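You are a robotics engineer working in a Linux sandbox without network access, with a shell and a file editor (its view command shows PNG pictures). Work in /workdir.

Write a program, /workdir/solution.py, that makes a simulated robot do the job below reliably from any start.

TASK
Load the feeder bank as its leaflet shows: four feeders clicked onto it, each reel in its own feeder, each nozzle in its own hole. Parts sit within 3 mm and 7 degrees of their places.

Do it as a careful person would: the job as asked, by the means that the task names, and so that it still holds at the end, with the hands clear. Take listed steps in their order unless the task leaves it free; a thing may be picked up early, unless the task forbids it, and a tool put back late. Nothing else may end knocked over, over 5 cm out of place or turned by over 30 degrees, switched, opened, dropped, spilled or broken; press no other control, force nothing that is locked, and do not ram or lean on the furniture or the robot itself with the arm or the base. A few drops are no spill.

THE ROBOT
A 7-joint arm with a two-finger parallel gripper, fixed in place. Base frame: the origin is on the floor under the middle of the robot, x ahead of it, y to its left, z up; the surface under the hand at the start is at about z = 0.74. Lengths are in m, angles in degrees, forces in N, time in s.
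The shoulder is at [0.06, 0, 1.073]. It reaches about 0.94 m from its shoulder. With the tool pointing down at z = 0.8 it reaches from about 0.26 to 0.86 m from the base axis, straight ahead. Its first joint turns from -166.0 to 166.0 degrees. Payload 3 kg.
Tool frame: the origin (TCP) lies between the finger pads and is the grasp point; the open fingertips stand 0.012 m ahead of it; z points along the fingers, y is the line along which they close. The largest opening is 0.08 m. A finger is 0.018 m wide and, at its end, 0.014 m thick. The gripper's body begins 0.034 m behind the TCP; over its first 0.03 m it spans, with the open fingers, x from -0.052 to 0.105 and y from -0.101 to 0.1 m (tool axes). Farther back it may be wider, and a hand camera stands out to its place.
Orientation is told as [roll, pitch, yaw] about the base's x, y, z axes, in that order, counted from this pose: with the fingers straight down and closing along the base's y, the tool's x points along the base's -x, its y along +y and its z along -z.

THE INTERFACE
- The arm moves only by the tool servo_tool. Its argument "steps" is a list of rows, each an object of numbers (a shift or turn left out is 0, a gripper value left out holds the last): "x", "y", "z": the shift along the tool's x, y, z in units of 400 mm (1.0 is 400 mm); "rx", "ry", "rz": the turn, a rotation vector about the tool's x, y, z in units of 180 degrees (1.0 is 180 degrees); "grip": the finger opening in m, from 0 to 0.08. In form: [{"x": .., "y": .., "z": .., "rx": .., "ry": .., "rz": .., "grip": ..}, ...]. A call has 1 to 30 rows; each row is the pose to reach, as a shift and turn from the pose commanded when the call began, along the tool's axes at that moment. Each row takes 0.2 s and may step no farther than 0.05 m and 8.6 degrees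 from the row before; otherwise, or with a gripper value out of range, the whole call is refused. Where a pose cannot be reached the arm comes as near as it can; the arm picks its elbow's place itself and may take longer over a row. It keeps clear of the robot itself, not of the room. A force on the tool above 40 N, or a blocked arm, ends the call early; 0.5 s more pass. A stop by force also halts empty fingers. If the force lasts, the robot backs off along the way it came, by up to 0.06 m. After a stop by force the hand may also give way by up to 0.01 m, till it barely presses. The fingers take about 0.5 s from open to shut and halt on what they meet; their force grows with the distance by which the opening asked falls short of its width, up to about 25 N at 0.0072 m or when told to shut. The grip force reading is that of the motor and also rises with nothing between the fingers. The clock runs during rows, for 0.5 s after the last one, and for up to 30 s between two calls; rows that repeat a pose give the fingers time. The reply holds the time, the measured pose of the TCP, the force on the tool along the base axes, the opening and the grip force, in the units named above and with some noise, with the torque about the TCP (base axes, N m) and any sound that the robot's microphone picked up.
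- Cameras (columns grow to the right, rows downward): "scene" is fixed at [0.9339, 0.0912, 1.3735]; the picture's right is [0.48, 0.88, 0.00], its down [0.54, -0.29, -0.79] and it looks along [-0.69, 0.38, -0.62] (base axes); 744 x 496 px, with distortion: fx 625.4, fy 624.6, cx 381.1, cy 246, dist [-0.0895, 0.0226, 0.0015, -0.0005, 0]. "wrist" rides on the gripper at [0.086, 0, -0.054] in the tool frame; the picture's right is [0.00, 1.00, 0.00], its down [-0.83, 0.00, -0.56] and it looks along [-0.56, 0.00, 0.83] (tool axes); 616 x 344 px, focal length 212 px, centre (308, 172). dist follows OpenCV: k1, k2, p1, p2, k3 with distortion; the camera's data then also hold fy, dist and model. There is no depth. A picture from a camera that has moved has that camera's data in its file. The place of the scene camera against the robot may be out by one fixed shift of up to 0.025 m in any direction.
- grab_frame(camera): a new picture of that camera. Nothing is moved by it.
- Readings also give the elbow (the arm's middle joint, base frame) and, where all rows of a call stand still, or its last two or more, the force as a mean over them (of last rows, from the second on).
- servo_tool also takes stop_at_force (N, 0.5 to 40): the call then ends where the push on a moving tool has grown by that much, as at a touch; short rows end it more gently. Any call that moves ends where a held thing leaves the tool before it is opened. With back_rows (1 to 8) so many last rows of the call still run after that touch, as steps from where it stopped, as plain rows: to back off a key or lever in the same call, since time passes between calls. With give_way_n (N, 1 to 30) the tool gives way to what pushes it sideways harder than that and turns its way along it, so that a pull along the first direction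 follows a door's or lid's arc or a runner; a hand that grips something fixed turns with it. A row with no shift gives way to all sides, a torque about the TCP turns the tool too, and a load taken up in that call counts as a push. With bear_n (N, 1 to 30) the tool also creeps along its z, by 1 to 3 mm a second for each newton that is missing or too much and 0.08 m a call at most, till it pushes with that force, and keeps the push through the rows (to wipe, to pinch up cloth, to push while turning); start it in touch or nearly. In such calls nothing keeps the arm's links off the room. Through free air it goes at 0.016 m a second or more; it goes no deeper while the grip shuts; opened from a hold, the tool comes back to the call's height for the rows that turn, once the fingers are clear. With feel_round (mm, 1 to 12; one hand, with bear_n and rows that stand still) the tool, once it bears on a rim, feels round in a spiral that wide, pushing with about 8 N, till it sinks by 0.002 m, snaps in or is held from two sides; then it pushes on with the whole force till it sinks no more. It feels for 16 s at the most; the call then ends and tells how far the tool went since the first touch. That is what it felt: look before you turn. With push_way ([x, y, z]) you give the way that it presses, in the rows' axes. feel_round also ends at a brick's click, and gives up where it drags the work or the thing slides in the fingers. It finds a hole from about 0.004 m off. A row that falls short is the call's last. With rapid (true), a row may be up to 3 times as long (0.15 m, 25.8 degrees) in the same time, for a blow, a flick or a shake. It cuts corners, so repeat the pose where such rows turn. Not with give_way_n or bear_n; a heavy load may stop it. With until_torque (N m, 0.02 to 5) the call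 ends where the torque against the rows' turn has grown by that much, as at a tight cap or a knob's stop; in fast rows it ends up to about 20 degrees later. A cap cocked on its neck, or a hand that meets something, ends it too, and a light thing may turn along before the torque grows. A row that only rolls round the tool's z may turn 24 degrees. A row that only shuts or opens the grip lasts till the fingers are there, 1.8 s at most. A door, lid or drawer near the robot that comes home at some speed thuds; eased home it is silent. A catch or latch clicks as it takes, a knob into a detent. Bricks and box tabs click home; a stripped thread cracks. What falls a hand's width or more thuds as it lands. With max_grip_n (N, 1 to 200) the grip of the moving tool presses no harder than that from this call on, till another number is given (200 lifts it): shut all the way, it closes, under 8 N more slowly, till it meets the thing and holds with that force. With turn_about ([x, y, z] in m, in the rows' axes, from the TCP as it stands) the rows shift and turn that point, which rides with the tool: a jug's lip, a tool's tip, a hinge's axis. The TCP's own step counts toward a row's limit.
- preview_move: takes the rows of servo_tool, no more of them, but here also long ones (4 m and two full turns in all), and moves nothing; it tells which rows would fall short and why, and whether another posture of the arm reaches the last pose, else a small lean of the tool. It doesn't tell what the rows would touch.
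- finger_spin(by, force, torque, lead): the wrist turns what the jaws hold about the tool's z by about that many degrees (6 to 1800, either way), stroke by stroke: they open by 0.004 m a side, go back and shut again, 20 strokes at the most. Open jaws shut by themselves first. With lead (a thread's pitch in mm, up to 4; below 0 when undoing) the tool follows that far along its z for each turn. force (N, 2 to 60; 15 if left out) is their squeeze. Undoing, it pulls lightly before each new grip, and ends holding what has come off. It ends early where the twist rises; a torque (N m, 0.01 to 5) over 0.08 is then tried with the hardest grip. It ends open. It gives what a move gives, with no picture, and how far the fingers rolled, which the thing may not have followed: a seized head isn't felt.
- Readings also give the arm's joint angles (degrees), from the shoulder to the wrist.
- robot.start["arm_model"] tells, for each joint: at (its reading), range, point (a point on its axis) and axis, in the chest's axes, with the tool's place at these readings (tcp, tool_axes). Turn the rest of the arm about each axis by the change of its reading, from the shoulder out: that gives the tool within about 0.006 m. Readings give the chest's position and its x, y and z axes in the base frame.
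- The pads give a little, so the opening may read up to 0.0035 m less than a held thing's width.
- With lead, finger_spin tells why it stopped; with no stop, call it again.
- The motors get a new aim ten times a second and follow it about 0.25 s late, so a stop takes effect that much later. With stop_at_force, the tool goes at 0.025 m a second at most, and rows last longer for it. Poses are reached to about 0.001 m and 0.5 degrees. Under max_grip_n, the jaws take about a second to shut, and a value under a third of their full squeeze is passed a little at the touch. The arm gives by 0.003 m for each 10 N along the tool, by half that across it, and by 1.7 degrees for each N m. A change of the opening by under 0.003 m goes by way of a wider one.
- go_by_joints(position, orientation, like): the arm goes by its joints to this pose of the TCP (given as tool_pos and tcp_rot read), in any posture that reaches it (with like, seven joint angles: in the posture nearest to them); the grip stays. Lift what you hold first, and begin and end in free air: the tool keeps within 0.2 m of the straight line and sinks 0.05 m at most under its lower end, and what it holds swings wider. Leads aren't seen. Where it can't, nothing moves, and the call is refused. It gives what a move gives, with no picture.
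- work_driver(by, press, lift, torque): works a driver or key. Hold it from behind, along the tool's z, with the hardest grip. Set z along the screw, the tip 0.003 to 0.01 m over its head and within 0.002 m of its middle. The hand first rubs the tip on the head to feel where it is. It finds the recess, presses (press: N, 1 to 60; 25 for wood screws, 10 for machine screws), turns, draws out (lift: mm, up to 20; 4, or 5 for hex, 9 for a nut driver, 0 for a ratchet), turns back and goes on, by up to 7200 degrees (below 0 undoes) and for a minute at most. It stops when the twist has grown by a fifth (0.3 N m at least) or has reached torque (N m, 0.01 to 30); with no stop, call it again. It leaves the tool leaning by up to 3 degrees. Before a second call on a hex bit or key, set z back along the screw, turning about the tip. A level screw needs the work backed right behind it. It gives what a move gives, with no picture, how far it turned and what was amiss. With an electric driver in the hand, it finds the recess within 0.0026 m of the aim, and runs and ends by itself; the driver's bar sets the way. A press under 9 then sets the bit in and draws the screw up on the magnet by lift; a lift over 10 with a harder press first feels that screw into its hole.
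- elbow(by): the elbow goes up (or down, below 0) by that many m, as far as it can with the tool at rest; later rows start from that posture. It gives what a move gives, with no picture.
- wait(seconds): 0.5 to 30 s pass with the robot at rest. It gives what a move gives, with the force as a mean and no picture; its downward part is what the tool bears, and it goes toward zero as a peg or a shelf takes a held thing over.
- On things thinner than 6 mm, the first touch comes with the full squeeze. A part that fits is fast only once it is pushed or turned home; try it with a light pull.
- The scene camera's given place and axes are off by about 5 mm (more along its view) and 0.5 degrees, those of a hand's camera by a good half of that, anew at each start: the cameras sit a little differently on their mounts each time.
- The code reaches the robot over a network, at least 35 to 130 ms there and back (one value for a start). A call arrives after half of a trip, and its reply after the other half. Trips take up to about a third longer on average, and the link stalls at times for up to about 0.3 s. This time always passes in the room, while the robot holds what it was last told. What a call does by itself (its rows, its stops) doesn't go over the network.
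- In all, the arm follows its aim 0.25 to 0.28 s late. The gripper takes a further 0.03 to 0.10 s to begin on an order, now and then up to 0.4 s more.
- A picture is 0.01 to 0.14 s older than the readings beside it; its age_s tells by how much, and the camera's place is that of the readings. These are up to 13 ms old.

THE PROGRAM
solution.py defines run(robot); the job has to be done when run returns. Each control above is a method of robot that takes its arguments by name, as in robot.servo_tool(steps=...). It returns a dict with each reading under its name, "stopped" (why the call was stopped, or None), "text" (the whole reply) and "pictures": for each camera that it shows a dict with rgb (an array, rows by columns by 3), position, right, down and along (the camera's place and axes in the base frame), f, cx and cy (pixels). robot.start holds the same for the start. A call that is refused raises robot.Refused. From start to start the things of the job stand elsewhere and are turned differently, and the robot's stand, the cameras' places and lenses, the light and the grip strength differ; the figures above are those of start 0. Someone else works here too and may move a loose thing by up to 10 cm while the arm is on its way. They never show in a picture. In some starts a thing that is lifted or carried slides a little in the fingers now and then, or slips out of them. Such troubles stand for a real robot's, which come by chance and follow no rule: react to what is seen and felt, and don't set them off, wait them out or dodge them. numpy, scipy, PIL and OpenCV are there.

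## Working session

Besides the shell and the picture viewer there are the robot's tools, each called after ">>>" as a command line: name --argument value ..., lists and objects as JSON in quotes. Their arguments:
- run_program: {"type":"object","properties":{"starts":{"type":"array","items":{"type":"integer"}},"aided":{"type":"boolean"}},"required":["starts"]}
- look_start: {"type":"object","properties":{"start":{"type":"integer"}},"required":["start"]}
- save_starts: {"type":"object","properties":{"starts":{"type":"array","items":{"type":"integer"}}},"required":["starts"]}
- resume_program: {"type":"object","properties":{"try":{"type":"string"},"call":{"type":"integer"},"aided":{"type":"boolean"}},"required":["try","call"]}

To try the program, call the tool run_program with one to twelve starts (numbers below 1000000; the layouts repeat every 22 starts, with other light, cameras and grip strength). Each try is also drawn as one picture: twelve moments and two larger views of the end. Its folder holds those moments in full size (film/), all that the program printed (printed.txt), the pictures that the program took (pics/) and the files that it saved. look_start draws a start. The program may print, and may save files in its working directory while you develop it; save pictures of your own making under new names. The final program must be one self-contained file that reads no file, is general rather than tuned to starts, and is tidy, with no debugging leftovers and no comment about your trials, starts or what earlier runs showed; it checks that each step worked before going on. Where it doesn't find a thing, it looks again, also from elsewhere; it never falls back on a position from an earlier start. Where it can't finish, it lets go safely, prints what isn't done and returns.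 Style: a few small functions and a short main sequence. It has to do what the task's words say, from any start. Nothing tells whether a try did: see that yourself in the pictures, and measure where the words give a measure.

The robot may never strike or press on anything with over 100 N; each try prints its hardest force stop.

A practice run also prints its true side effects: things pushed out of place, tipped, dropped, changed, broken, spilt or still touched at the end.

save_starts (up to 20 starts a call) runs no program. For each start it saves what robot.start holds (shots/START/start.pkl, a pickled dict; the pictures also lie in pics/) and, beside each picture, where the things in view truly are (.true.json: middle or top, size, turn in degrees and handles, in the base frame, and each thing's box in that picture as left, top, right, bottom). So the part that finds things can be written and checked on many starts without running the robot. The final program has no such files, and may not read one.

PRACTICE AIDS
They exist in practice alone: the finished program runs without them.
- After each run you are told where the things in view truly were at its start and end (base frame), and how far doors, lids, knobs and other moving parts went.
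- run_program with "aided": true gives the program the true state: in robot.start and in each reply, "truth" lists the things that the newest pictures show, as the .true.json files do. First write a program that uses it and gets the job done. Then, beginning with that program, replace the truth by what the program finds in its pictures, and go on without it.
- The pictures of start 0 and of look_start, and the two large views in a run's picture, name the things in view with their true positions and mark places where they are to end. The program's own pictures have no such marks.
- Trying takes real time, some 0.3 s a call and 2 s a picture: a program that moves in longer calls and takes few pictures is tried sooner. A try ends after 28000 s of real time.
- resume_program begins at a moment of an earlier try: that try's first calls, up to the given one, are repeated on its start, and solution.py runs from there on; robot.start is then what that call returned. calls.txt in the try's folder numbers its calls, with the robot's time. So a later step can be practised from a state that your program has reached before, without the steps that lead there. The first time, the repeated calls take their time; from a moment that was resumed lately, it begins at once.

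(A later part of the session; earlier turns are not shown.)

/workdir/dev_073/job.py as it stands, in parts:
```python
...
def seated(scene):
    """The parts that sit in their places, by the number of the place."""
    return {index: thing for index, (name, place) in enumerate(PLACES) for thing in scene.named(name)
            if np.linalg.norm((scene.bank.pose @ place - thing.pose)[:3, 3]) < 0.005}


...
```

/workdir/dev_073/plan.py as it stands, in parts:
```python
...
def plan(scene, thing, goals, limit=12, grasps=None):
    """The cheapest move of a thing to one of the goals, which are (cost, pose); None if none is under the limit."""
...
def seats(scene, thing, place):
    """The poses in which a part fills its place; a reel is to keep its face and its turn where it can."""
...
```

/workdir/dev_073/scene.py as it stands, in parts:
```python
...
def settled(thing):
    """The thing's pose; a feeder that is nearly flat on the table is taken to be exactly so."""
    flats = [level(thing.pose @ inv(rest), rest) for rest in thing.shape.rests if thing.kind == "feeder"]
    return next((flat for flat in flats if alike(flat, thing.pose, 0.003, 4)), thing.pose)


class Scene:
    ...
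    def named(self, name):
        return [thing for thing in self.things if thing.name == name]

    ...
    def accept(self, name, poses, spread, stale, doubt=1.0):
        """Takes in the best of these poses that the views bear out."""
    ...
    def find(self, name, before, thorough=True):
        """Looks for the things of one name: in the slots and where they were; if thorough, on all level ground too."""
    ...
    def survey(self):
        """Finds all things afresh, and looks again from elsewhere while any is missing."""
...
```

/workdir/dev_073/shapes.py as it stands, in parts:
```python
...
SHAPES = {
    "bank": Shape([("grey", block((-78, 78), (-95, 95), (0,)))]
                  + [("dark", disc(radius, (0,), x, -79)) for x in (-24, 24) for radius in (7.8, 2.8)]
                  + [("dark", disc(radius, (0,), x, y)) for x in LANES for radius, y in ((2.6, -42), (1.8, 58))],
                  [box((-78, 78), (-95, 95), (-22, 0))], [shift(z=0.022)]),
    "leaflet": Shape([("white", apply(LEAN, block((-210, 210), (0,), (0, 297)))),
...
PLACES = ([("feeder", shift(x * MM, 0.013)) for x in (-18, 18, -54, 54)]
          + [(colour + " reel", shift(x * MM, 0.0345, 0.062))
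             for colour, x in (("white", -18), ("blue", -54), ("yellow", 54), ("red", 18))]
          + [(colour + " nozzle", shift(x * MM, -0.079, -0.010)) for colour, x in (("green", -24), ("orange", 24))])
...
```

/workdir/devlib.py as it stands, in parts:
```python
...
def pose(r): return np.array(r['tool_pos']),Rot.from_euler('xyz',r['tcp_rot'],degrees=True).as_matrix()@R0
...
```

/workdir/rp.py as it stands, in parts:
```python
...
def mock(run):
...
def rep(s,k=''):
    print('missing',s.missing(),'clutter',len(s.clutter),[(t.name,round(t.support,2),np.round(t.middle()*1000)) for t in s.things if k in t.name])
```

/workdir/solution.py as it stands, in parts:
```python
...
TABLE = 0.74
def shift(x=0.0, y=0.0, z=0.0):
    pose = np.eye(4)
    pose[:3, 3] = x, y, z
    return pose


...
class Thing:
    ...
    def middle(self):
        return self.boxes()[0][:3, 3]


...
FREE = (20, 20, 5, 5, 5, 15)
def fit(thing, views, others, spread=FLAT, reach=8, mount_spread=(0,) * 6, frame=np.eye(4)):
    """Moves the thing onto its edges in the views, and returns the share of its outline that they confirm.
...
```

View /workdir/v.png

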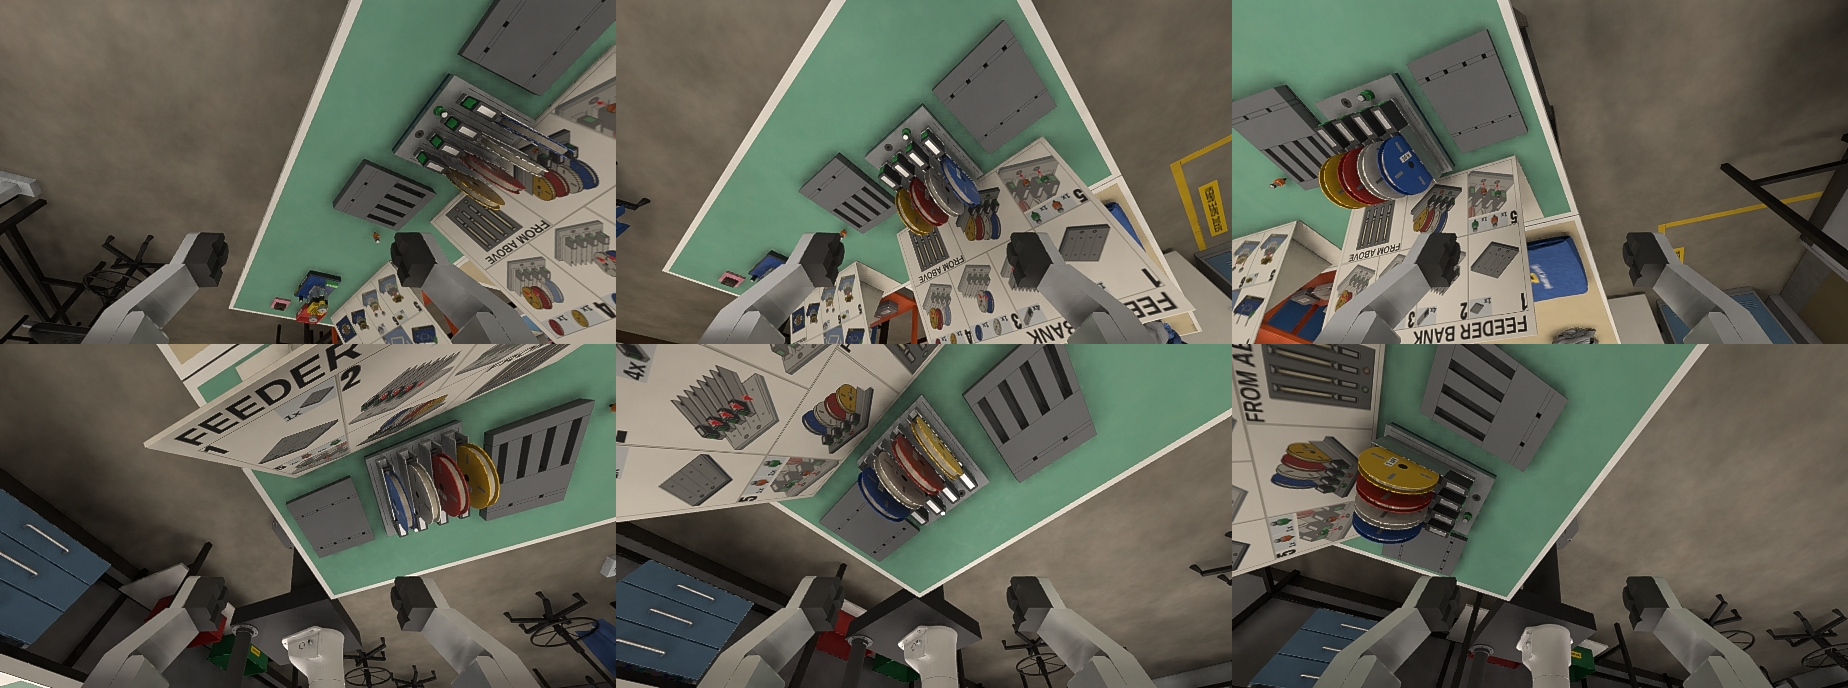

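```bash
cd /workdir; cmp solution.py sol_073.py && echo same; wc -l solution.py; cat dev/scene.py
```

```text
same
1410 solution.py


STOCK = {"bank": 1, "leaflet": 1, "feeder stand": 1, "reel stand": 1, **Counter(name for name, _ in PLACES)}
SURE = {"bank": 0.45, "leaflet": 0.46, "stand": 0.44, "feeder": 0.38, "reel": 0.42, "nozzle": 0.42}
SLOTS = {"feeder": ("feeder stand", shift()), "reel": ("reel stand", shift(y=0.031, z=0.03))}
RING = [(0.52, -25, 0), (0.52, 0, 0), (0.52, 25, 0), (0.74, 18, 180), (0.74, 0, 180), (0.74, -18, 180)]
MOUNT = (5, 5, 8, 0.5, 0.5, 0.5)
UNSEEN = shift(z=TABLE) @ box((-1500, 1500), (-1500, 1500), (0, 280))


def overhead(radius, bearing, yaw=0):
    return turn(z=bearing) @ shift(radius, 0, TABLE + 0.33) @ turn(z=yaw) @ DOWN


def sure(thing):
    """The share of its outline that has to show for a thing to count as found."""
    return 0.52 if on_its_side(thing.shape, thing.pose) or on_end(thing.shape, thing.pose) else SURE[thing.kind]


def settled(thing):
    """The thing's pose; a feeder that is nearly flat on the table is taken to be exactly so."""
    flats = [level(thing.pose @ inv(rest), rest) for rest in thing.shape.rests if thing.kind == "feeder"]
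    return next((flat for flat in flats if alike(flat, thing.pose, 0.003, 4)), thing.pose)


class Scene:
    """The things on the table, as the hand's camera has shown them."""

    def __init__(self, arm):
        self.arm, self.things, self.clutter, self.views = arm, [], [], []
        self.bank = self.bench = self.map = self.mat = self.suspect = None
        self.calibrated = self.fresh = False
        picture = arm.robot.start["pictures"]["wrist"]
        camera = shift(*picture["position"])
        camera[:3, :3] = np.transpose([picture[axis] for axis in ("right", "down", "along")])
        self.mount = inv(arm.pose) @ camera

    def named(self, name):
        return [thing for thing in self.things if thing.name == name]

    def bulk(self, *but):
        return [part for thing in self.things if thing not in but for part in thing.boxes()]

    def obstacles(self, *but):
        return self.bulk(*but) + self.clutter

    def cores(self):
        return [thing.boxes()[0] for thing in self.things] + [card.boxes()[1] for card in self.named("leaflet")] + [TABLE_TOP]

    def snap(self):
        picture = self.arm.robot.grab_frame(camera="wrist")["pictures"]["wrist"]
        if self.mat is None:
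            self.mat = mat_colour(picture["rgb"])
        return View(picture, self.arm.pose, self.arm.opening, self.mount, MAT * 150 if self.mat is None else self.mat)

    def look_from(self, poses, obstacles):
        """Views from those of the poses that the hand can get to."""
        for pose in poses:
            if self.arm.chain.solve(pose) is not None and gaps([pose @ part for part in HAND], obstacles).min() > 30:
                with contextlib.suppress(self.arm.robot.Refused):
                    self.arm.travel(pose, obstacles)
                    yield self.snap()

    def look_closely(self, point):
        """Views of a point from close by and from several sides."""
        poses = [shift(*point) @ turn(z=heading(point) + yaw) @ turn(y=pitch) @ DOWN @ shift(z=-0.18)
                 for yaw, pitch in ((180, 0), (90, 30), (-90, 30), (0, 30))]
        return self.look_from(poses, self.obstacles() + [shift(z=-0.13 if self.named("leaflet") else 0) @ UNSEEN])

    def sweep(self):
        """Looks along the table, outward from the hand's bearing, until the bank shows."""
        bearing, shape = self.arm.bearing(), SHAPES["bank"]
        poses = [overhead(radius, bearing + offset) for radius in (0.58, 0.74) for offset in (0, -35, 35, -70, 70)]
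        self.arm.unpark(poses[0], [UNSEEN])
        for view in self.look_from(poses, [UNSEEN]):
            for guess in Map([view], self.arm.pose[:2, 3], 0.33).guesses(shape, shape.rests[0], 3, [TABLE_TOP]):
                bank = Thing("bank", guess)
                if fit(bank, [view], [], (20, 20, 10, 0.5, 0.5, 15)) > 0.6:
                    return Thing("bank", level(bank.pose, shape.rests[0]))
        raise Trouble("the bank is not to be seen")

    def chart(self):
        self.bench = Bench(self.views, self.bank.pose[:2, 3])
        self.map = Map(self.views, self.bank.pose[:2, 3], 0.5, self.bench)

    def calibrate(self):
        """Works out how the camera sits on the hand: from the bank seen from afar, then from close by."""
        fit(self.bank, self.views, [], FLAT, 10, MOUNT)
        self.find("leaflet", [])
        self.views += itertools.islice(self.look_closely(self.bank.pose[:3, 3]), 3)
        for reach in (6, 3):
            self.calibrated = fit(self.bank, self.views, [], FLAT, reach, MOUNT) > 0.6
        if not self.calibrated:
            self.bank, self.things = None, []
            raise Trouble("the views of the bank do not agree")
        self.mount = inv(self.views[0].hand) @ self.views[0].pose
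        self.chart()

    def slots(self, name):
        """The poses in which the bank and the stands would hold a part."""
        poses = [self.bank.pose @ place for part, place in PLACES if part == name]
        stand, place = SLOTS.get(name.split()[-1], (None, None))
        return poses + [holder.pose @ turn(z=yaw) @ shift(x * MM) @ place
                        for holder in self.named(stand) for yaw in (0, 180) for x in (-51, -17, 17, 51)]

    def leanings(self, name, suspect):
        """The poses of a part that leans over in or beside a free slot near the site of a mishap."""
        core = SHAPES[name].boxes[0]
        poses = [slot @ shift(x, 0, core[2, 3]) @ turn(y=roll * side) @ shift(z=-core[2, 3])
                 for slot in self.slots(name) if np.linalg.norm((slot - suspect.pose)[:2, 3]) < 0.15
                 for x, roll, side in itertools.product((-0.011, 0, 0.011), (15, 35, 55), SIDES)]
        return [pose for pose in poses if gaps([pose @ core], self.cores())[0] > -8]

    def accept(self, name, poses, spread, stale, doubt=1.0):
        """Takes in the best of these poses that the views bear out."""
        candidates = [Thing(name, pose) for pose in poses if name in self.missing()]
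        for thing in candidates:
            fit(thing, self.views, self.bulk() + stale, spread)
        for thing in sorted(candidates, key=lambda thing: -thing.support / sure(thing)):
            shown = thing.support > doubt * sure(thing) and thing.in_view > 20 * len(thing.shape.marks)
            sunk = thing.kind == "reel" and gaps(thing.boxes(), [TABLE_TOP]).min() < -5
            apart = gaps(thing.boxes()[:1], self.cores())[0] > (-8 if thing.kind == "stand" else -4)
            foreign = any(np.linalg.norm(column[:2, 3] - thing.middle()[:2]) < 0.015 for column in self.clutter)
            if shown and apart and not sunk and not foreign and name in self.missing():
                thing.pose = settled(thing)
                self.things.append(thing)

    def find(self, name, before, thorough=True):
        """Looks for the things of one name: in the slots and where they were; if thorough, on all level ground too."""
        shape, part = SHAPES[name], name in dict(PLACES)
        spread, former = FREE if part else FLAT, [thing.pose for thing in before if thing.name == name]
        stale = [bulk for thing in before if thing.name != name and not self.named(thing.name) for bulk in thing.boxes()]
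        self.accept(name, self.slots(name), FLAT, stale, 0.8)
        if name.endswith("nozzle") and any(np.linalg.norm((self.slots(name)[0] - pose)[:3, 3]) < 0.003 for pose in former):
            self.accept(name, self.slots(name), SNUG, stale, 0.42)
        self.accept(name, former, spread, stale, 1.0 if name.endswith("stand") else 1.25)
        for height in (0, 0.022, 0.013, 0.066) if part else (0,):
            if thorough and name in self.missing():
                others = self.cores() + self.clutter
                guesses = [self.map.guesses(shape, shift(z=height) @ rest, 6, others) for rest in shape.rests]
                self.accept(name, sum(guesses, former), spread, stale)
        if thorough:
            self.accept(name, former, spread, stale, 0.8)

    def search(self, suspect):
        """Looks closely round the site of a mishap, where parts may now lie in any pose."""
        site = suspect.pose[:2, 3] * min(1, 0.75 / np.hypot(*suspect.pose[:2, 3]))
        self.views += self.look_closely([*site, TABLE + 0.025])
        trust = {thing: fit(thing, self.views, self.bulk(thing), FLAT, 3) / sure(thing) for thing in self.named(suspect.name)}
        doubtful = sorted(trust, key=trust.get)[:1]
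        self.things = [thing for thing in self.things if thing not in doubtful]
        for name in CUES:
            if name in self.missing():
                area = Map(self.views, suspect.pose[:2, 3], 0.18, self.bench)
                poses = Hunt(name, self.views, self.cores()).guesses(area, self.obstacles())
                poses += [thing.pose for thing in doubtful if thing.name == name]
                leaning = self.leanings(name, suspect)
                for guesses, doubt in ((poses, 1.15), (leaning, 1.05), (poses, 0.85), (leaning, 0.9)):
                    self.accept(name, guesses, FREE, [], doubt)

    def missing(self):
        return [name for name, count in STOCK.items() if len(self.named(name)) < count]

    def survey(self):
        """Finds all things afresh, and looks again from elsewhere while any is missing."""
        self.arm.grip(0.08)
        self.bank, self.fresh = self.bank or self.sweep(), True
        before, self.things, self.views = self.things or [self.bank], [], []
        for twist in (0, 70, -70):
            poses = [overhead(radius, heading(self.bank.middle()) + offset, yaw + twist) for radius, offset, yaw in RING]
            self.views += self.look_from(poses, [UNSEEN])
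            self.chart()
            if not self.calibrated:
                self.calibrate()
            for thorough, name in itertools.product((False, True), self.missing()):
                self.find(name, before, thorough)
                self.bank = (self.named("bank") or [self.bank])[0]
            if self.suspect and twist == 0:
                self.search(self.suspect)
            if not self.missing():
                self.clutter = self.clutter if self.suspect else self.bench.clutter(self.bulk())
                return

    def confirm(self, thing, view, slack=0.005):
        """Fits a thing anew in a close view, which has to show it about where it was thought to be."""
        seen = Thing(thing.name, thing.pose)
        fit(seen, [view], self.bulk(thing), (3, 3, 0.3, 0.1, 0.1, 3), 5)
        if seen.in_view < 12:
            return thing.pose
        if seen.support < 0.65 * sure(thing) or np.linalg.norm(seen.middle() - thing.middle()) > slack:
            raise Trouble(f"the {thing.name} is not where it should be")
        return seen.pose

    def free_spots(self, thing):
        """The roomiest points on the mat within easy reach, each with a cost."""
        mat = (self.map.window("mat", 0, 0, 0) > 0.5).astype("u1")
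        room = cv2.distanceTransform(mat, cv2.DIST_L2, 5) * Map.CELL / MM
        cells = np.argwhere(room[::10, ::10] > 25) * 10
        points = self.map.corner + np.c_[cells, 0 * cells[:, 0]] * Map.CELL
        apart = gaps([shift(*point) @ box((-1, 1), (-1, 1), (0, 150)) for point in points], self.obstacles(thing), 200)
        costs = 60 / np.clip(np.minimum(apart, room[tuple(cells.T)]), 1, 120) + 60 / np.clip(apart, 1, 200)
        costs += 30 * (np.hypot(*points.T[:2]) - 0.58) ** 2 + 20 * np.maximum(Bench.BRINK - self.bench.inset(points), 0)
        spots = []
        for k in np.argsort(costs):
            if all(np.linalg.norm(points[k] - other) > 0.05 for _, other in spots):
                spots.append((costs[k], points[k]))
        return spots[:8]
```

```bash
cd /workdir; cat dev/job.py; cat t89.py; cat rp.py
```

```text
def enter(arm, hand, way):
    """Creeps along a way in to a pose, or a little to either side where it meets something; returns the pose taken."""
    for side in (0, 1, -1, 2, -2):
        aim = hand @ shift(y=side * MM)
        arm.jump(shift(*-way) @ aim)
        if arm.creep(aim):
            return aim
        arm.creep(shift(*-way) @ aim, 0.04)
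    raise Trouble("the way in is blocked")


def pick(scene, thing, grasp):
    arm = scene.arm
    opening = grasp.width + 2 * play(thing.pose @ grasp.pose, grasp.width, scene.obstacles(thing))
    arm.grip(opening)
    arm.travel(thing.pose @ grasp.pose @ shift(z=-BACK), scene.obstacles())
    thing.pose = scene.confirm(thing, scene.snap())
    hand = thing.pose @ grasp.pose
    enter(arm, hand, hand[:3, 2] * 0.03)
    arm.grip(0)
    hold = grasp.then or grasp
    if not 0.85 * hold.width < arm.opening < grasp.width + 3 * MM:
        arm.grip(opening)
        raise Trouble(f"the fingers have not closed on the {thing.name}")
    arm.held, arm.grasp, arm.origin = thing, hold, thing.pose
    arm.slide([0, 0, 0.09 if hold is HANGING else 0.03])
    arm.creep(drawn_in(scene), 0.04)


def regard(arm, view):
    """Corrects the grasp if the view shows that a feeder, held by its sides, has slid in the fingers."""
    if arm.held.kind == "feeder" and arm.opening < 0.025:
        kept = fit(Thing("held feeder", arm.held.pose), [view], [], (0.6, 0.5, 0.6, 0.3, 0.6, 0.3), 3, frame=arm.pose)
        slid = [Thing("held feeder", arm.pose @ shift(x, 0, z) @ inv(arm.grasp.pose))
                for x in (0, -0.01, 0.01) for z in (0, 0.01)]
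        scores = [fit(seen, [view], [], (6, 0.5, 6, 0.3, 8, 0.3), frame=arm.pose)
                  - 7 * np.linalg.norm((seen.pose - arm.held.pose)[:3, 3]) for seen in slid]
        if max(scores) > max(kept + 0.05, 0.52):
            arm.grasp = dataclasses.replace(arm.grasp, pose=inv(slid[np.argmax(scores)].pose) @ arm.pose)


def bring(scene, goal):
    """Carries the held thing over a goal, checks the grasp, and gives the view from there."""
    arm = scene.arm
    arm.travel(shift(z=HOVER) @ goal @ arm.grasp.pose, scene.obstacles(arm.held))
    view = scene.snap()
    regard(arm, view)
    arm.jump(shift(z=HOVER) @ goal @ arm.grasp.pose)
    return view


def lower(arm, goal):
    """Lowers the held thing until it rests at the goal, which it does early if it has slid down in the fingers."""
    aim = enter(arm, shift(z=0.022) @ goal @ arm.grasp.pose, np.array([0, 0, 0.022 - HOVER]))
    if arm.creep(shift(z=-0.01) @ aim):
        arm.bear(3, 0.022)


def insert(arm, goal):
    """Brings the held thing's pins or tip home in their holes, and feels for the holes where it misses them."""
    hand, clicks = goal @ arm.grasp.pose, arm.clicks
    force, slack = (8, 0.0035) if arm.held.kind == "feeder" else (3, 0.007)

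    def home():
        return arm.clicks > clicks or (arm.pose - hand)[2, 3] < slack

    for offset in (0, 4, -4):
        aim = shift(*np.cross(hand[:3, 1], [0, 0, offset * MM])) @ hand
        arm.creep(shift(z=0.02) @ aim, 0.015)
        if arm.creep(shift(z=0.004) @ aim, 0.004):
            arm.bear(force, 0.014)
        if not home():
            arm.feel()
            arm.bear(force, 0.014)
        if home():
            return
        arm.slide([0, 0, 0.012])
    raise Trouble(f"the {arm.held.name} does not go in")


def release(scene, load):
    """Opens the fingers while they still push down a little, and backs off."""
    arm, thing = scene.arm, scene.arm.held
    arm.ease(load)
    arm.grip(0, 5)
    arm.held = None
    arm.grip(arm.grasp.width + 2 * max(play(arm.pose, arm.grasp.width, scene.obstacles(thing)), 1.6 * MM))
    arm.creep(arm.pose @ shift(z=-0.024), 0.008)
    arm.creep(arm.pose @ shift(z=0.024 - BACK), 0.04)


def put_down(scene, goal):
    thing = scene.arm.held
    bring(scene, goal)
    lower(scene.arm, goal)
    release(scene, 1)
    thing.pose = shift(*(thing.pose - goal)[:2, 3]) @ goal
    thing.pose = scene.confirm(thing, scene.snap())


def put_in(scene, goal):
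    thing = scene.arm.held
    scene.confirm(scene.bank, bring(scene, goal), 0.003)
    (lower if thing.kind == "reel" else insert)(scene.arm, goal)
    release(scene, 5 if thing.kind == "feeder" else 1)
    thing.pose = goal
    scene.confirm(thing, scene.snap(), 0.004)


def mount(scene, move):
    pick(scene, move.thing, move.grasp)
    put_in(scene, move.goal)


def set_aside(scene, move):
    pick(scene, move.thing, move.grasp)
    put_down(scene, move.goal)


def prop_up(scene, move):
    """Lets an edge turn a fallen nozzle in the lightly shut fingers, far enough for the hand to stand it up."""
    arm, thing = scene.arm, move.thing
    pick(scene, thing, move.grasp)
    bring(scene, move.goal)
    arm.creep(shift(z=0.02) @ move.goal @ arm.grasp.pose, 0.015)
    arm.grip(0, 4)
    arm.creep(move.goal @ arm.grasp.pose, 0.004)
    arm.grip(0)
    arm.grasp = PROPPED
    arm.creep(shift(z=0.04) @ arm.pose @ shift(-0.01), 0.02)
    halfway = shift(z=0.007)
    if move := plan(scene, thing, seats(scene, thing, halfway @ dict(PLACES)[thing.name]), grasps=[PROPPED]):
        put_in(scene, inv(halfway) @ move.goal)
    elif move := plan(scene, thing, stopovers(scene, thing, np.eye(4), []), grasps=[PROPPED]):
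        put_down(scene, move.goal)
    else:
        raise Trouble(f"there is no room to stand the {thing.name} up")


def push(scene, move):
    """Slides a part along with the shut fingers, and looks where it has ended up."""
    arm, thing, hand = scene.arm, move.thing, move.thing.pose @ move.grasp.pose
    arm.grip(0)
    arm.travel(hand @ shift(z=-BACK), scene.obstacles())
    if arm.creep(hand @ shift(z=-0.03), 0.03) and arm.creep(hand):
        arm.creep(move.goal @ move.grasp.pose)
        thing.pose = arm.pose @ inv(move.grasp.pose)
    arm.creep(arm.pose @ shift(z=-BACK), 0.02)
    let_go(scene)
    scene.survey()


def attempt(action, scene, move):
    """Carries out a move; a grasp that leads to trouble is less likely to be chosen again."""
    move.grasp.cost += 0.6
    scene.suspect, scene.fresh = move.thing, False
    action(scene, move)
    move.grasp.cost -= 0.6
    scene.suspect = None


def seated(scene):
    """The parts that sit in their places, by the number of the place."""
    return {index: thing for index, (name, place) in enumerate(PLACES) for thing in scene.named(name)
            if np.linalg.norm((scene.bank.pose @ place - thing.pose)[:3, 3]) < 0.005}


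def advance(scene, parts, place):
    """Mounts one of the parts, or else stands one up or moves it to free ground; tells whether any could be moved."""
    for thing in parts:
        if thing.kind == "nozzle" and thing.pose[2, 2] < 0.6 and (move := plan(scene, thing, ledges(scene), grasps=FALLEN)):
            attempt(prop_up, scene, move)
            return True
    direct = [move for thing in parts if (move := plan(scene, thing, seats(scene, thing, place)))]
    if direct:
        attempt(mount, scene, min(direct, key=lambda move: move.cost - 5 * scene.bench.inset(move.thing.middle())))
        return True
    for thing in parts:
        if move := detour(scene, thing, place):
            attempt(set_aside, scene, move)
            return True
    return False


def make_room(scene, thing):
    """Sets aside a loose part that keeps the hand from taking this one; tells whether there was any."""
    loose = [other for other in scene.things if other.name in dict(PLACES) and other not in [thing, *seated(scene).values()]]
    near = {other: gap for other in loose if (gap := gaps(other.boxes(), thing.boxes(), 90).min()) < 90}
    if takeable(scene.arm.chain, thing, thing.pose, scene.obstacles(thing, *near)):
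        for other in sorted(near, key=near.get):
            if move := detour(scene, other, dict(PLACES)[other.name]):
                attempt(set_aside, scene, move)
                return True
    return False


def dislodge(scene, fallen):
    """Pushes one of the fallen parts, the flattest first, to where it can be taken; tells whether any could be pushed."""
    for thing in sorted(fallen, key=lambda thing: -abs(thing.pose[2, 0])):
        if (thing.kind != "reel" or abs(thing.pose[2, 0]) > 0.95) and (move := shove(scene, thing)):
            attempt(push, scene, move)
            return True
    return False


def fill(scene, index):
    """Fills one place, with a fallen part rather than a standing one."""
    name, place = PLACES[index]
    for _ in range(6):
        loose = [thing for thing in scene.named(name) if thing not in seated(scene).values()]
        stowed = [thing for thing in loose if any(alike(thing.pose, slot, 0.008, 10) for slot in scene.slots(name))]
        fallen = [thing for thing in loose if thing not in stowed]
        if not (advance(scene, fallen, place) or advance(scene, stowed, place)
                or any(make_room(scene, thing) for thing in loose) or scene.fresh and dislodge(scene, fallen)):
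            break
        if index in seated(scene):
            return
    raise Trouble(f"no {name} can be taken to its place")


def secure(scene):
    """Once all feeders are on the bank, presses on them or their reels until all have been heard to click in."""
    arm, filled = scene.arm, [PLACES[index] for index in seated(scene)]
    parts = [Thing(name, scene.bank.pose @ place) for name, place in filled if "nozzle" not in name]
    for force, part in itertools.product((6, 12), parts):
        if arm.clicks < len(LANES) <= len(parts) and (move := plan(scene, part, [(0, part.pose)], grasps=PRESSES[part.kind])):
            hand = part.pose @ move.grasp.pose
            arm.grip(0)
            arm.travel(hand @ shift(z=-0.03), scene.obstacles())
            arm.creep(hand, 0.01)
            arm.bear(force, 0.015)
            arm.creep(hand @ shift(z=-0.04), 0.02)
    if arm.clicks < len(LANES) and len(parts) == 2 * len(LANES):
        print("A feeder was pressed home but not heard to click.")
        arm.clicks = len(LANES)


def free_nozzles(scene):
    """Moves aside any nozzle that the loaded bank would make hard to get at."""
    later = copy.copy(scene)
    later.things = [thing for thing in scene.things if thing.kind not in ("feeder", "reel")]
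    later.things += [Thing(name, scene.bank.pose @ place) for name, place in PLACES if "nozzle" not in name]
    for name, place in PLACES:
        for thing in scene.named(name) if "nozzle" in name else []:
            now = thing not in seated(scene).values() and plan(scene, thing, [(0, thing.pose)])
            if now and not plan(later, thing, [(0, thing.pose)], now.cost + 3) and (move := detour(scene, thing, place)):
                attempt(set_aside, scene, move)


def let_go(scene):
    """Puts back what is in the hand and backs away."""
    arm = scene.arm
    with contextlib.suppress(Trouble, arm.robot.Refused):
        if arm.held and effort(arm.chain, arm.origin, arm.grasp, scene.obstacles(arm.held)) < np.inf:
            arm.slide([0, 0, 0.02])
            bring(scene, arm.origin)
            lower(arm, arm.origin)
    with contextlib.suppress(Trouble, arm.robot.Refused):
        if arm.held:
            arm.slide([0, 0, -0.06], 0.002, stop_at_force=3)
            release(scene, 1)
    arm.held = None
    with contextlib.suppress(Trouble, arm.robot.Refused):
        arm.slide([0, 0, 0.05])
        arm.travel(overhead(0.55, arm.bearing()), scene.obstacles() or [UNSEEN])


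def run(robot):
    scene, troubles = Scene(Arm(robot)), Counter()
    while troubles.total() < 14 and max(troubles.values(), default=0) < 4:
        try:
            scene.survey()
            secure(scene)
            if len(seated(scene)) == len(PLACES):
                break
            free_nozzles(scene)
            for index in range(len(PLACES)):
                if index not in seated(scene):
                    fill(scene, index)
                    secure(scene)
            troubles["a part does not stay in place"] += 1
        except (Trouble, robot.Refused) as trouble:
            print(f"Looking again: {trouble}.")
            troubles[str(trouble), len(seated(scene))] += 1
            let_go(scene)
    undone = [name for index, (name, _) in enumerate(PLACES) if index not in seated(scene)]
    print("Not in place: " + ", ".join(undone) + "." if undone else "The bank is loaded.")
from rp import *
s,Q,N,view=mock('075_start203')
def why():
    rep(s,'nozzle')
    print([np.round(np.r_[c[:2,3],2*c[2,2]]*1000).tolist() for c in s.clutter if np.linalg.norm(c[:2,3]-[.766,.497])<.13])
    for t in s.named('orange nozzle'):
        for g in (seats(s,t,PLACES[9][1]),[(0,t.pose)]):
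            m=plan(s,t,g,30); print(m and (m.cost,m.grasp.cost))
Q+=[N[:3],N[3:9],N[9:12],N[12:18]]; s.survey(); why()
for i in range(9):
    t=[t for t in s.named(PLACES[i][0]) if t not in seated(s).values()][0]; t.pose=s.bank.pose@PLACES[i][1]
why()
Q+=[N[-6:]]; s.survey(); why(); rep(s)
show([cv2.imread(f'runs/075_start203/pics/{n:03d}_wrist.png') for n in N[-6:]],'v.png',3)
from dat import *
import dat,json,types
def mock(run):
    d='runs/'+run; st=pickle.load(open(f'shots/{int(run.split("start")[1])%22}/start.pkl','rb'))
    def pic(n):
        j=json.load(open(f'{d}/pics/{n:03d}_wrist.json')); j['rgb']=cv2.imread(f'{d}/pics/{n:03d}_wrist.png')[...,::-1]
        C=shift(*j['position']); C[:3,:3]=Rotation.from_matrix(np.transpose([j[a] for a in('right','down','along')])).as_matrix(); return j,C
    arm=Arm(types.SimpleNamespace(start=st)); arm.grip=lambda *a:None; s=Scene(arm); M0=s.mount.copy()
    def view(n,o=.08):
        j,C=pic(n); arm.pose=C@inv(M0)
        if s.mat is None: s.mat=mat_colour(j['rgb'])
        v=View(j,arm.pose,o,s.mount,s.mat); v.rgb=j['rgb']; return v
    Q=[]; s.look_from=lambda *a:(view(n) for n in (Q.pop(0) if Q else [])); arm.unpark=lambda *a:None
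    N=sorted(int(f.split('/')[-1].split('_')[0]) for f in glob.glob(d+'/pics/*_wrist.png'))[1:]
    return s,Q,N,view
def rep(s,k=''):
    print('missing',s.missing(),'clutter',len(s.clutter),[(t.name,round(t.support,2),np.round(t.middle()*1000)) for t in s.things if k in t.name])
```

```bash
cd /workdir; cat > t90.py <<'E'
from rp import *
import time
s,Q,N,view=mock('075_start203')
def why():
    rep(s,'nozzle')
    for t in s.named('orange nozzle'):
        print(np.round(t.pose,3))
        m=plan(s,t,seats(s,t,PLACES[9][1])); print(m and (m.cost,m.grasp.cost))
Q+=[N[:3],N[3:9],N[9:12],N[12:18]]; s.survey(); why()
for i in range(9):
    t=[t for t in s.named(PLACES[i][0]) if t not in seated(s).values()][0]; t.pose=s.bank.pose@PLACES[i][1]
Q[:]=[N[-18:-12]]; s.survey(); why()
Q[:]=[N[-6:]]; s.survey(); why()
print(SHAPES['orange nozzle'].rests)
E
time timeout 100 python t90.py; cat runs/075_start203/printed.txt; grep -n "def plan" -A28 dev/plan.py; grep -n "def level" -A8 dev/*.py; grep -n "def on_its_side" -A12 dev/*.py
```

```text
missing [] clutter 10 [('green nozzle', np.float64(0.84), array([556., 304., 753.])), ('orange nozzle', np.float64(0.44), array([769., 497., 750.]))]
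[[ 0.78 -0.09 -0.62  0.78]
 [-0.63 -0.11 -0.77  0.51]
 [-0.    0.99 -0.14  0.75]
 [ 0.    0.    0.    1.  ]]
None
missing [] clutter 10 [('green nozzle', np.float64(0.63), array([434., 411., 765.])), ('orange nozzle', np.float64(0.79), array([765., 496., 755.]))]
[[ 1.    0.01  0.01  0.77]
 [-0.01  1.    0.    0.5 ]
 [-0.01 -0.    1.    0.74]
 [ 0.    0.    0.    1.  ]]
(np.float64(3.3210429072978918), 1.6)
missing [] clutter 10 [('green nozzle', np.float64(0.64), array([434., 411., 765.])), ('orange nozzle', np.float64(0.77), array([765., 496., 755.]))]
[[ 1.    0.01  0.03  0.77]
 [-0.01  1.    0.01  0.5 ]
 [-0.03 -0.01  1.    0.74]
 [ 0.    0.    0.    1.  ]]
(np.float64(3.1755116259594125), 1.6)
[array([[1., 0., 0., 0.],
       [0., 1., 0., 0.],
       [0., 0., 1., 0.],
       [0., 0., 0., 1.]]), array([[ 1.  ,  0.  ,  0.  ,  0.  ],
       [ 0.  , -0.14, -0.99,  0.01],
       [ 0.  ,  0.99, -0.14,  0.01],
       [ 0.  ,  0.  ,  0.  ,  1.  ]])]
Looking again: the feeder is not between the fingers.
Looking again: the feeder is not where it should be.
Looking again: the feeder does not go in.
Looking again: no orange nozzle can be taken to its place.
Looking again: no orange nozzle can be taken to its place.
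Looking again: no orange nozzle can be taken to its place.
Looking again: no orange nozzle can be taken to its place.
Not in place: orange nozzle.
105:def plan(scene, thing, goals, limit=12, grasps=None):
106-    """The cheapest move of a thing to one of the goals, which are (cost, pose); None if none is under the limit."""
107-    chain, others, best = scene.arm.chain, scene.obstacles(thing), None
108-    goals = sorted(goals, key=lambda goal: goal[0])
109-    for grasp in sorted(grasps or GRASPS[thing.kind], key=lambda grasp: grasp.cost):
110-        if not goals or grasp.cost + goals[0][0] > limit:
111-            break
112-        eye = (thing.pose @ grasp.pose @ shift(z=-BACK) @ scene.mount)[:3, 3]
113-        pick_cost = grasp.cost + effort(chain, thing.pose, grasp, others) + hidden(thing.middle()[None], eye, others)[0]
114-        for goal_cost, goal in goals:
115-            if pick_cost + goal_cost < limit:
116-                cost = pick_cost + goal_cost + effort(chain, goal, grasp.then or grasp, others)
117-                if cost < limit:
118-                    best, limit = Move(cost, thing, grasp, goal), cost - 0.15
119-    return best
120-
121-
122-def drawn_in(scene):
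123-    """The tool's pose with the held thing moved in from the table's edge, as far as there is room at this height."""
124-    arm, pose = scene.arm, scene.arm.pose
125-    for way in np.outer(np.arange(1, 9) / 8, scene.bench.inward(arm.held.middle())):
126-        hand = shift(*way) @ arm.pose
127-        joints = arm.chain.solve(hand, arm.joints)
128-        if joints is None or arm.chain.strain(joints) > arm.chain.strain(arm.joints) + 0.5:
129-            break
130-        if gaps([hand @ part for part in arm.bulk()] + [arm.chain.forearm(joints)], scene.obstacles(arm.held)).min() < 10:
131-            break
132-        pose = hand
133-    return pose
dev/geo.py:47:def level(pose, rest):
dev/geo.py-48-    """The pose set flat on the table, resting in a given way."""
dev/geo.py-49-    return shift(*pose[:2, 3], TABLE) @ turn(z=heading(pose[:3, 0])) @ rest
dev/geo.py-50-
dev/geo.py-51-
dev/geo.py-52-DOWN = turn(y=180)
dev/shapes.py:84:def on_its_side(shape, pose):
dev/shapes.py-85-    return shape is SHAPES["feeder"] and abs(pose[2, 0]) > 0.7
dev/shapes.py-86-
dev/shapes.py-87-
dev/shapes.py-88-def on_end(shape, pose):
dev/shapes.py-89-    return shape is SHAPES["feeder"] and pose[2, 1] < -0.9
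dev/shapes.py-90-
dev/shapes.py-91-
dev/shapes.py-92-def marks(shape, pose):
dev/shapes.py-93-    """The shape's marks in a pose. A feeder's metal shows bright where it faces up, and dark where it mirrors the mat."""
dev/shapes.py-94-    found = shape.marks
dev/shapes.py-95-    if on_its_side(shape, pose):
dev/shapes.py-96-        side = (9 * np.sign(pose[2, 0]),)
real	0m38.193s
user	0m39.334s
sys	0m0.464s
```

```bash
cd /workdir; cmp solution.py sol_073.py && echo same; tail -60 runs/075_start203/calls.txt | cut -c1-110; ls runs/075_start203/pics | wc -l; grep -n "def clutter" -A22 dev/see.py
```

```text
same
935 1201.0 s go_by_joints
936 1202.6 s go_by_joints
937 1204.3 s go_by_joints
938 1204.4 s grab_frame
939 1205.8 s go_by_joints
940 1205.8 s grab_frame
941 1207.2 s go_by_joints
942 1207.5 s grab_frame
943 1240.2 s servo_tool
944 1241.8 s go_by_joints
945 1243.5 s go_by_joints
946 1245.1 s go_by_joints
947 1246.7 s go_by_joints
948 1248.3 s go_by_joints
949 1249.2 s servo_tool
950 1250.2 s go_by_joints
951 1250.2 s grab_frame
952 1252.5 s go_by_joints
953 1252.6 s grab_frame
954 1254.2 s go_by_joints
955 1254.2 s grab_frame
956 1256.6 s go_by_joints
957 1258.2 s go_by_joints
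958 1260.0 s go_by_joints
959 1261.6 s go_by_joints
960 1263.2 s go_by_joints
961 1263.2 s grab_frame
962 1264.5 s go_by_joints
963 1264.5 s grab_frame
964 1266.7 s go_by_joints
965 1266.8 s grab_frame
966 1300.3 s servo_tool
967 1301.9 s go_by_joints
968 1303.5 s go_by_joints
969 1305.1 s go_by_joints
970 1306.7 s go_by_joints
971 1308.3 s go_by_joints
972 1309.3 s servo_tool
973 1310.2 s go_by_joints
974 1310.3 s grab_frame
975 1312.6 s go_by_joints
976 1312.6 s grab_frame
977 1314.2 s go_by_joints
978 1314.2 s grab_frame
979 1316.7 s go_by_joints
980 1318.3 s go_by_joints
981 1319.9 s go_by_joints
982 1321.5 s go_by_joints
983 1323.1 s go_by_joints
984 1323.1 s grab_frame
985 1325.1 s go_by_joints
986 1325.2 s grab_frame
987 1326.7 s go_by_joints
988 1326.8 s grab_frame
989 1360.3 s servo_tool
990 1361.9 s go_by_joints
991 1363.5 s go_by_joints
992 1365.1 s go_by_joints
993 1366.7 s go_by_joints
994 1368.3 s go_by_joints
258
245:    def clutter(self, known):
246-        """Columns over what stands on the mat besides the known boxes, each up to where a view sees past it."""
247-        grown = [part @ np.diag([*1 + 0.012 / np.linalg.norm(part[:3, :3], axis=0), 1]) for part in known]
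248-        strange = np.any([(view.sample("mat", self.cells[None])[0] < 0.3) & ~hidden(self.cells, view.pose[:3, 3], grown)
249-                          for view in self.views], 0)
250-        taken = self.patches(strange & ~self.free[:, 0] & (self.inset(self.cells) > 0.01)).ravel()
251-        return [shift(*cell) @ box((-15, 15), (-15, 15), (0, 20 * np.argmax([*levels, True]) + 10))
252-                for cell, levels in zip(self.cells[taken], self.free[taken]) if np.hypot(*cell[:2]) < 1.1]
253-
254-
255-class Hunt:
256-    """A search for a part that may have fallen into any pose, by trying very many of them."""
257-
258-    EYES = Rotation.random(200, 0).apply([0, 0, 0.35])
259-
260-    def __init__(self, name, views, cores):
261-        self.shape, self.cues, self.views, self.cores = SHAPES[name], CUES[name], views, cores
262-        seen = [taps(self.cues.faces, self.shape.boxes, eye, 7 * MM, self.cues.blobs[0][1] / 4 + 2 * MM) for eye in self.EYES]
263-        chosen = [np.linspace(0, len(names) - 1, 48).astype(int) for names, _ in seen]
264-        self.names, self.points = (np.array([entry[k][rows] for entry, rows in zip(seen, chosen)]) for k in (0, 1))
265-        self.channels = np.unique(self.names)
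266-
267-    def contrast(self, poses, view):
```

```bash
cd /workdir; cmp solution.py sol_073.py && echo same; cat > t91.py <<'E'
from rp import *
s,Q,N,view=mock('075_start203')
def why():
    rep(s,'nozzle')
    print([np.round(np.r_[c[:2,3],2*c[2,2]]*1000).tolist() for c in s.clutter if np.linalg.norm(c[:2,3]-[.766,.497])<.15])
    for t in s.named('orange nozzle'):
        print(np.round(t.pose[2,2],3))
        m=plan(s,t,seats(s,t,PLACES[9][1])); print(m and (m.cost,m.grasp.cost))
Q+=[N[:3],N[3:9],N[9:12],N[12:18]]; s.survey(); why(); print(len(Q))
for i in range(9):
    t=[t for t in s.named(PLACES[i][0]) if t not in seated(s).values()][0]; t.pose=s.bank.pose@PLACES[i][1]
for k in (18,12,6):
    Q[:]=[N[-k:][:6]]
    old=s.named('orange nozzle')[0].pose.copy()
    s.survey(); why()
    t=Thing('orange nozzle',old); print('former',fit(t,s.views,[],FREE),np.round(t.pose[2,2],2))
rep(s)
E
time timeout 100 python t91.py
```

```text
same
missing [] clutter 10 [('green nozzle', np.float64(0.84), array([556., 304., 753.])), ('orange nozzle', np.float64(0.44), array([769., 497., 750.]))]
[[861.0, 609.0, 310.0]]
-0.141
None
0
missing [] clutter 10 [('green nozzle', np.float64(0.63), array([434., 411., 765.])), ('orange nozzle', np.float64(0.79), array([765., 496., 755.]))]
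[[861.0, 609.0, 310.0]]
1.0
(np.float64(3.3210429072978918), 1.6)
former 0.5031011519884622 -0.14
missing [] clutter 10 [('green nozzle', np.float64(0.64), array([434., 411., 765.])), ('orange nozzle', np.float64(0.78), array([764., 495., 755.]))]
[[860.0, 608.0, 310.0]]
1.0
(np.float64(3.0875345996135097), 1.6)
former 0.7780225855040263 1.0
missing [] clutter 10 [('green nozzle', np.float64(0.64), array([434., 411., 765.])), ('orange nozzle', np.float64(0.77), array([765., 496., 755.]))]
[[859.0, 608.0, 310.0]]
0.999
(np.float64(3.0378989640939666), 1.6)
former 0.7713988831355458 1.0
missing [] clutter 10 [('bank', np.float64(0.81), array([459., 488., 750.])), ('leaflet', np.float64(0.8), array([462., 676., 871.])), ('feeder stand', np.float64(0.69), array([282., 476., 746.])), ('reel stand', np.float64(0.69), array([647., 440., 751.])), ('feeder', np.float64(0.56), array([406., 504., 783.])), ('feeder', np.float64(0.55), array([514., 500., 784.])), ('feeder', np.float64(0.54), array([478., 501., 784.])), ('feeder', np.float64(0.51), array([442., 503., 784.])), ('white reel', np.float64(0.51), array([443., 523., 823.])), ('blue reel', np.float64(0.78), array([407., 524., 823.])), ('yellow reel', np.float64(0.74), array([515., 520., 824.])), ('red reel', np.float64(0.71), array([479., 521., 824.])), ('green nozzle', np.float64(0.64), array([434., 411., 765.])), ('orange nozzle', np.float64(0.77), array([765., 496., 755.]))]
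real	0m48.367s
user	0m49.685s
sys	0m0.388s
```

```bash
cd /workdir; python - <<'E'
p='dev/scene.py'; s=open(p).read()
old='''        self.accept(name, former, spread, stale, 1.0 if name.endswith("stand") else 1.25)
'''
new='''        former += [shift(*thing.middle()[:2], TABLE) for thing in before if thing.name == name and toppled(thing)]
'''+old
assert s.count(old)==1
s=s.replace(old,new)
old='''def settled(thing):'''
s=s.replace(old,'''def toppled(thing):
    """Whether the thing is a nozzle that seems to lie; from afar, one that stands can look much the same."""
    return thing.kind == "nozzle" and thing.pose[2, 2] < 0.6


'''+old)
open(p,'w').write(s)
p='dev/job.py'; s=open(p).read()
old='if thing.kind == "nozzle" and thing.pose[2, 2] < 0.6 and (move'
assert s.count(old)==1
open(p,'w').write(s.replace(old,'if toppled(thing) and (move'))
E
grep -n "toppled" dev/*.py; sh build.sh; diff sol_073.py solution.py; python -c "import solution" && cp solution.py sol_076.py
cat > t92.py <<'E'
from rp import *
s,Q,N,view=mock('075_start203')
Q+=[N[:3],N[3:9],N[9:12],N[12:18]]; s.survey(); rep(s,'nozzle')
before=s.things; s.things=[t for t in before if t.name!='orange nozzle']
s.views=[view(n) for n in N[-18:-12]]
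s.find('orange nozzle',before,False); rep(s,'nozzle'); print([t.pose[2,2] for t in s.named('orange nozzle')])
E
timeout 40 python t92.py
```

```text
dev/job.py:173:        if toppled(thing) and (move := plan(scene, thing, ledges(scene), grasps=FALLEN)):
dev/scene.py:20:def toppled(thing):
dev/scene.py:141:        former += [shift(*thing.middle()[:2], TABLE) for thing in before if thing.name == name and toppled(thing)]
720a721,725
> def toppled(thing):
>     """Whether the thing is a nozzle that seems to lie; from afar, one that stands can look much the same."""
>     return thing.kind == "nozzle" and thing.pose[2, 2] < 0.6
> 
> 
836a842
>         former += [shift(*thing.middle()[:2], TABLE) for thing in before if thing.name == name and toppled(thing)]
1294c1300
<         if thing.kind == "nozzle" and thing.pose[2, 2] < 0.6 and (move := plan(scene, thing, ledges(scene), grasps=FALLEN)):
---
>         if toppled(thing) and (move := plan(scene, thing, ledges(scene), grasps=FALLEN)):
missing [] clutter 10 [('green nozzle', np.float64(0.84), array([556., 304., 753.])), ('orange nozzle', np.float64(0.44), array([769., 497., 750.]))]
missing ['orange nozzle'] clutter 10 [('green nozzle', np.float64(0.84), array([556., 304., 753.]))]
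[]
```

```bash
cd /workdir; python - <<'E'
p='dev/scene.py'; s=open(p).read()
old='''        former += [shift(*thing.middle()[:2], TABLE) for thing in before if thing.name == name and toppled(thing)]
        self.accept(name, former, spread, stale, 1.0 if name.endswith("stand") else 1.25)
'''
new='''        if not any(toppled(thing) for thing in before if thing.name == name):
            self.accept(name, former, spread, stale, 1.0 if name.endswith("stand") else 1.25)
'''
assert s.count(old)==1
open(p,'w').write(s.replace(old,new))
E
sh build.sh; diff sol_073.py solution.py; python -c "import solution" && cp solution.py sol_076.py
```

```text
720a721,725
> def toppled(thing):
>     """Whether the thing is a nozzle that seems to lie; from afar, one that stands can look much the same."""
>     return thing.kind == "nozzle" and thing.pose[2, 2] < 0.6
> 
> 
837c842,843
<         self.accept(name, former, spread, stale, 1.0 if name.endswith("stand") else 1.25)
---
>         if not any(toppled(thing) for thing in before if thing.name == name):
>             self.accept(name, former, spread, stale, 1.0 if name.endswith("stand") else 1.25)
1294c1300
<         if thing.kind == "nozzle" and thing.pose[2, 2] < 0.6 and (move := plan(scene, thing, ledges(scene), grasps=FALLEN)):
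---
>         if toppled(thing) and (move := plan(scene, thing, ledges(scene), grasps=FALLEN)):
```

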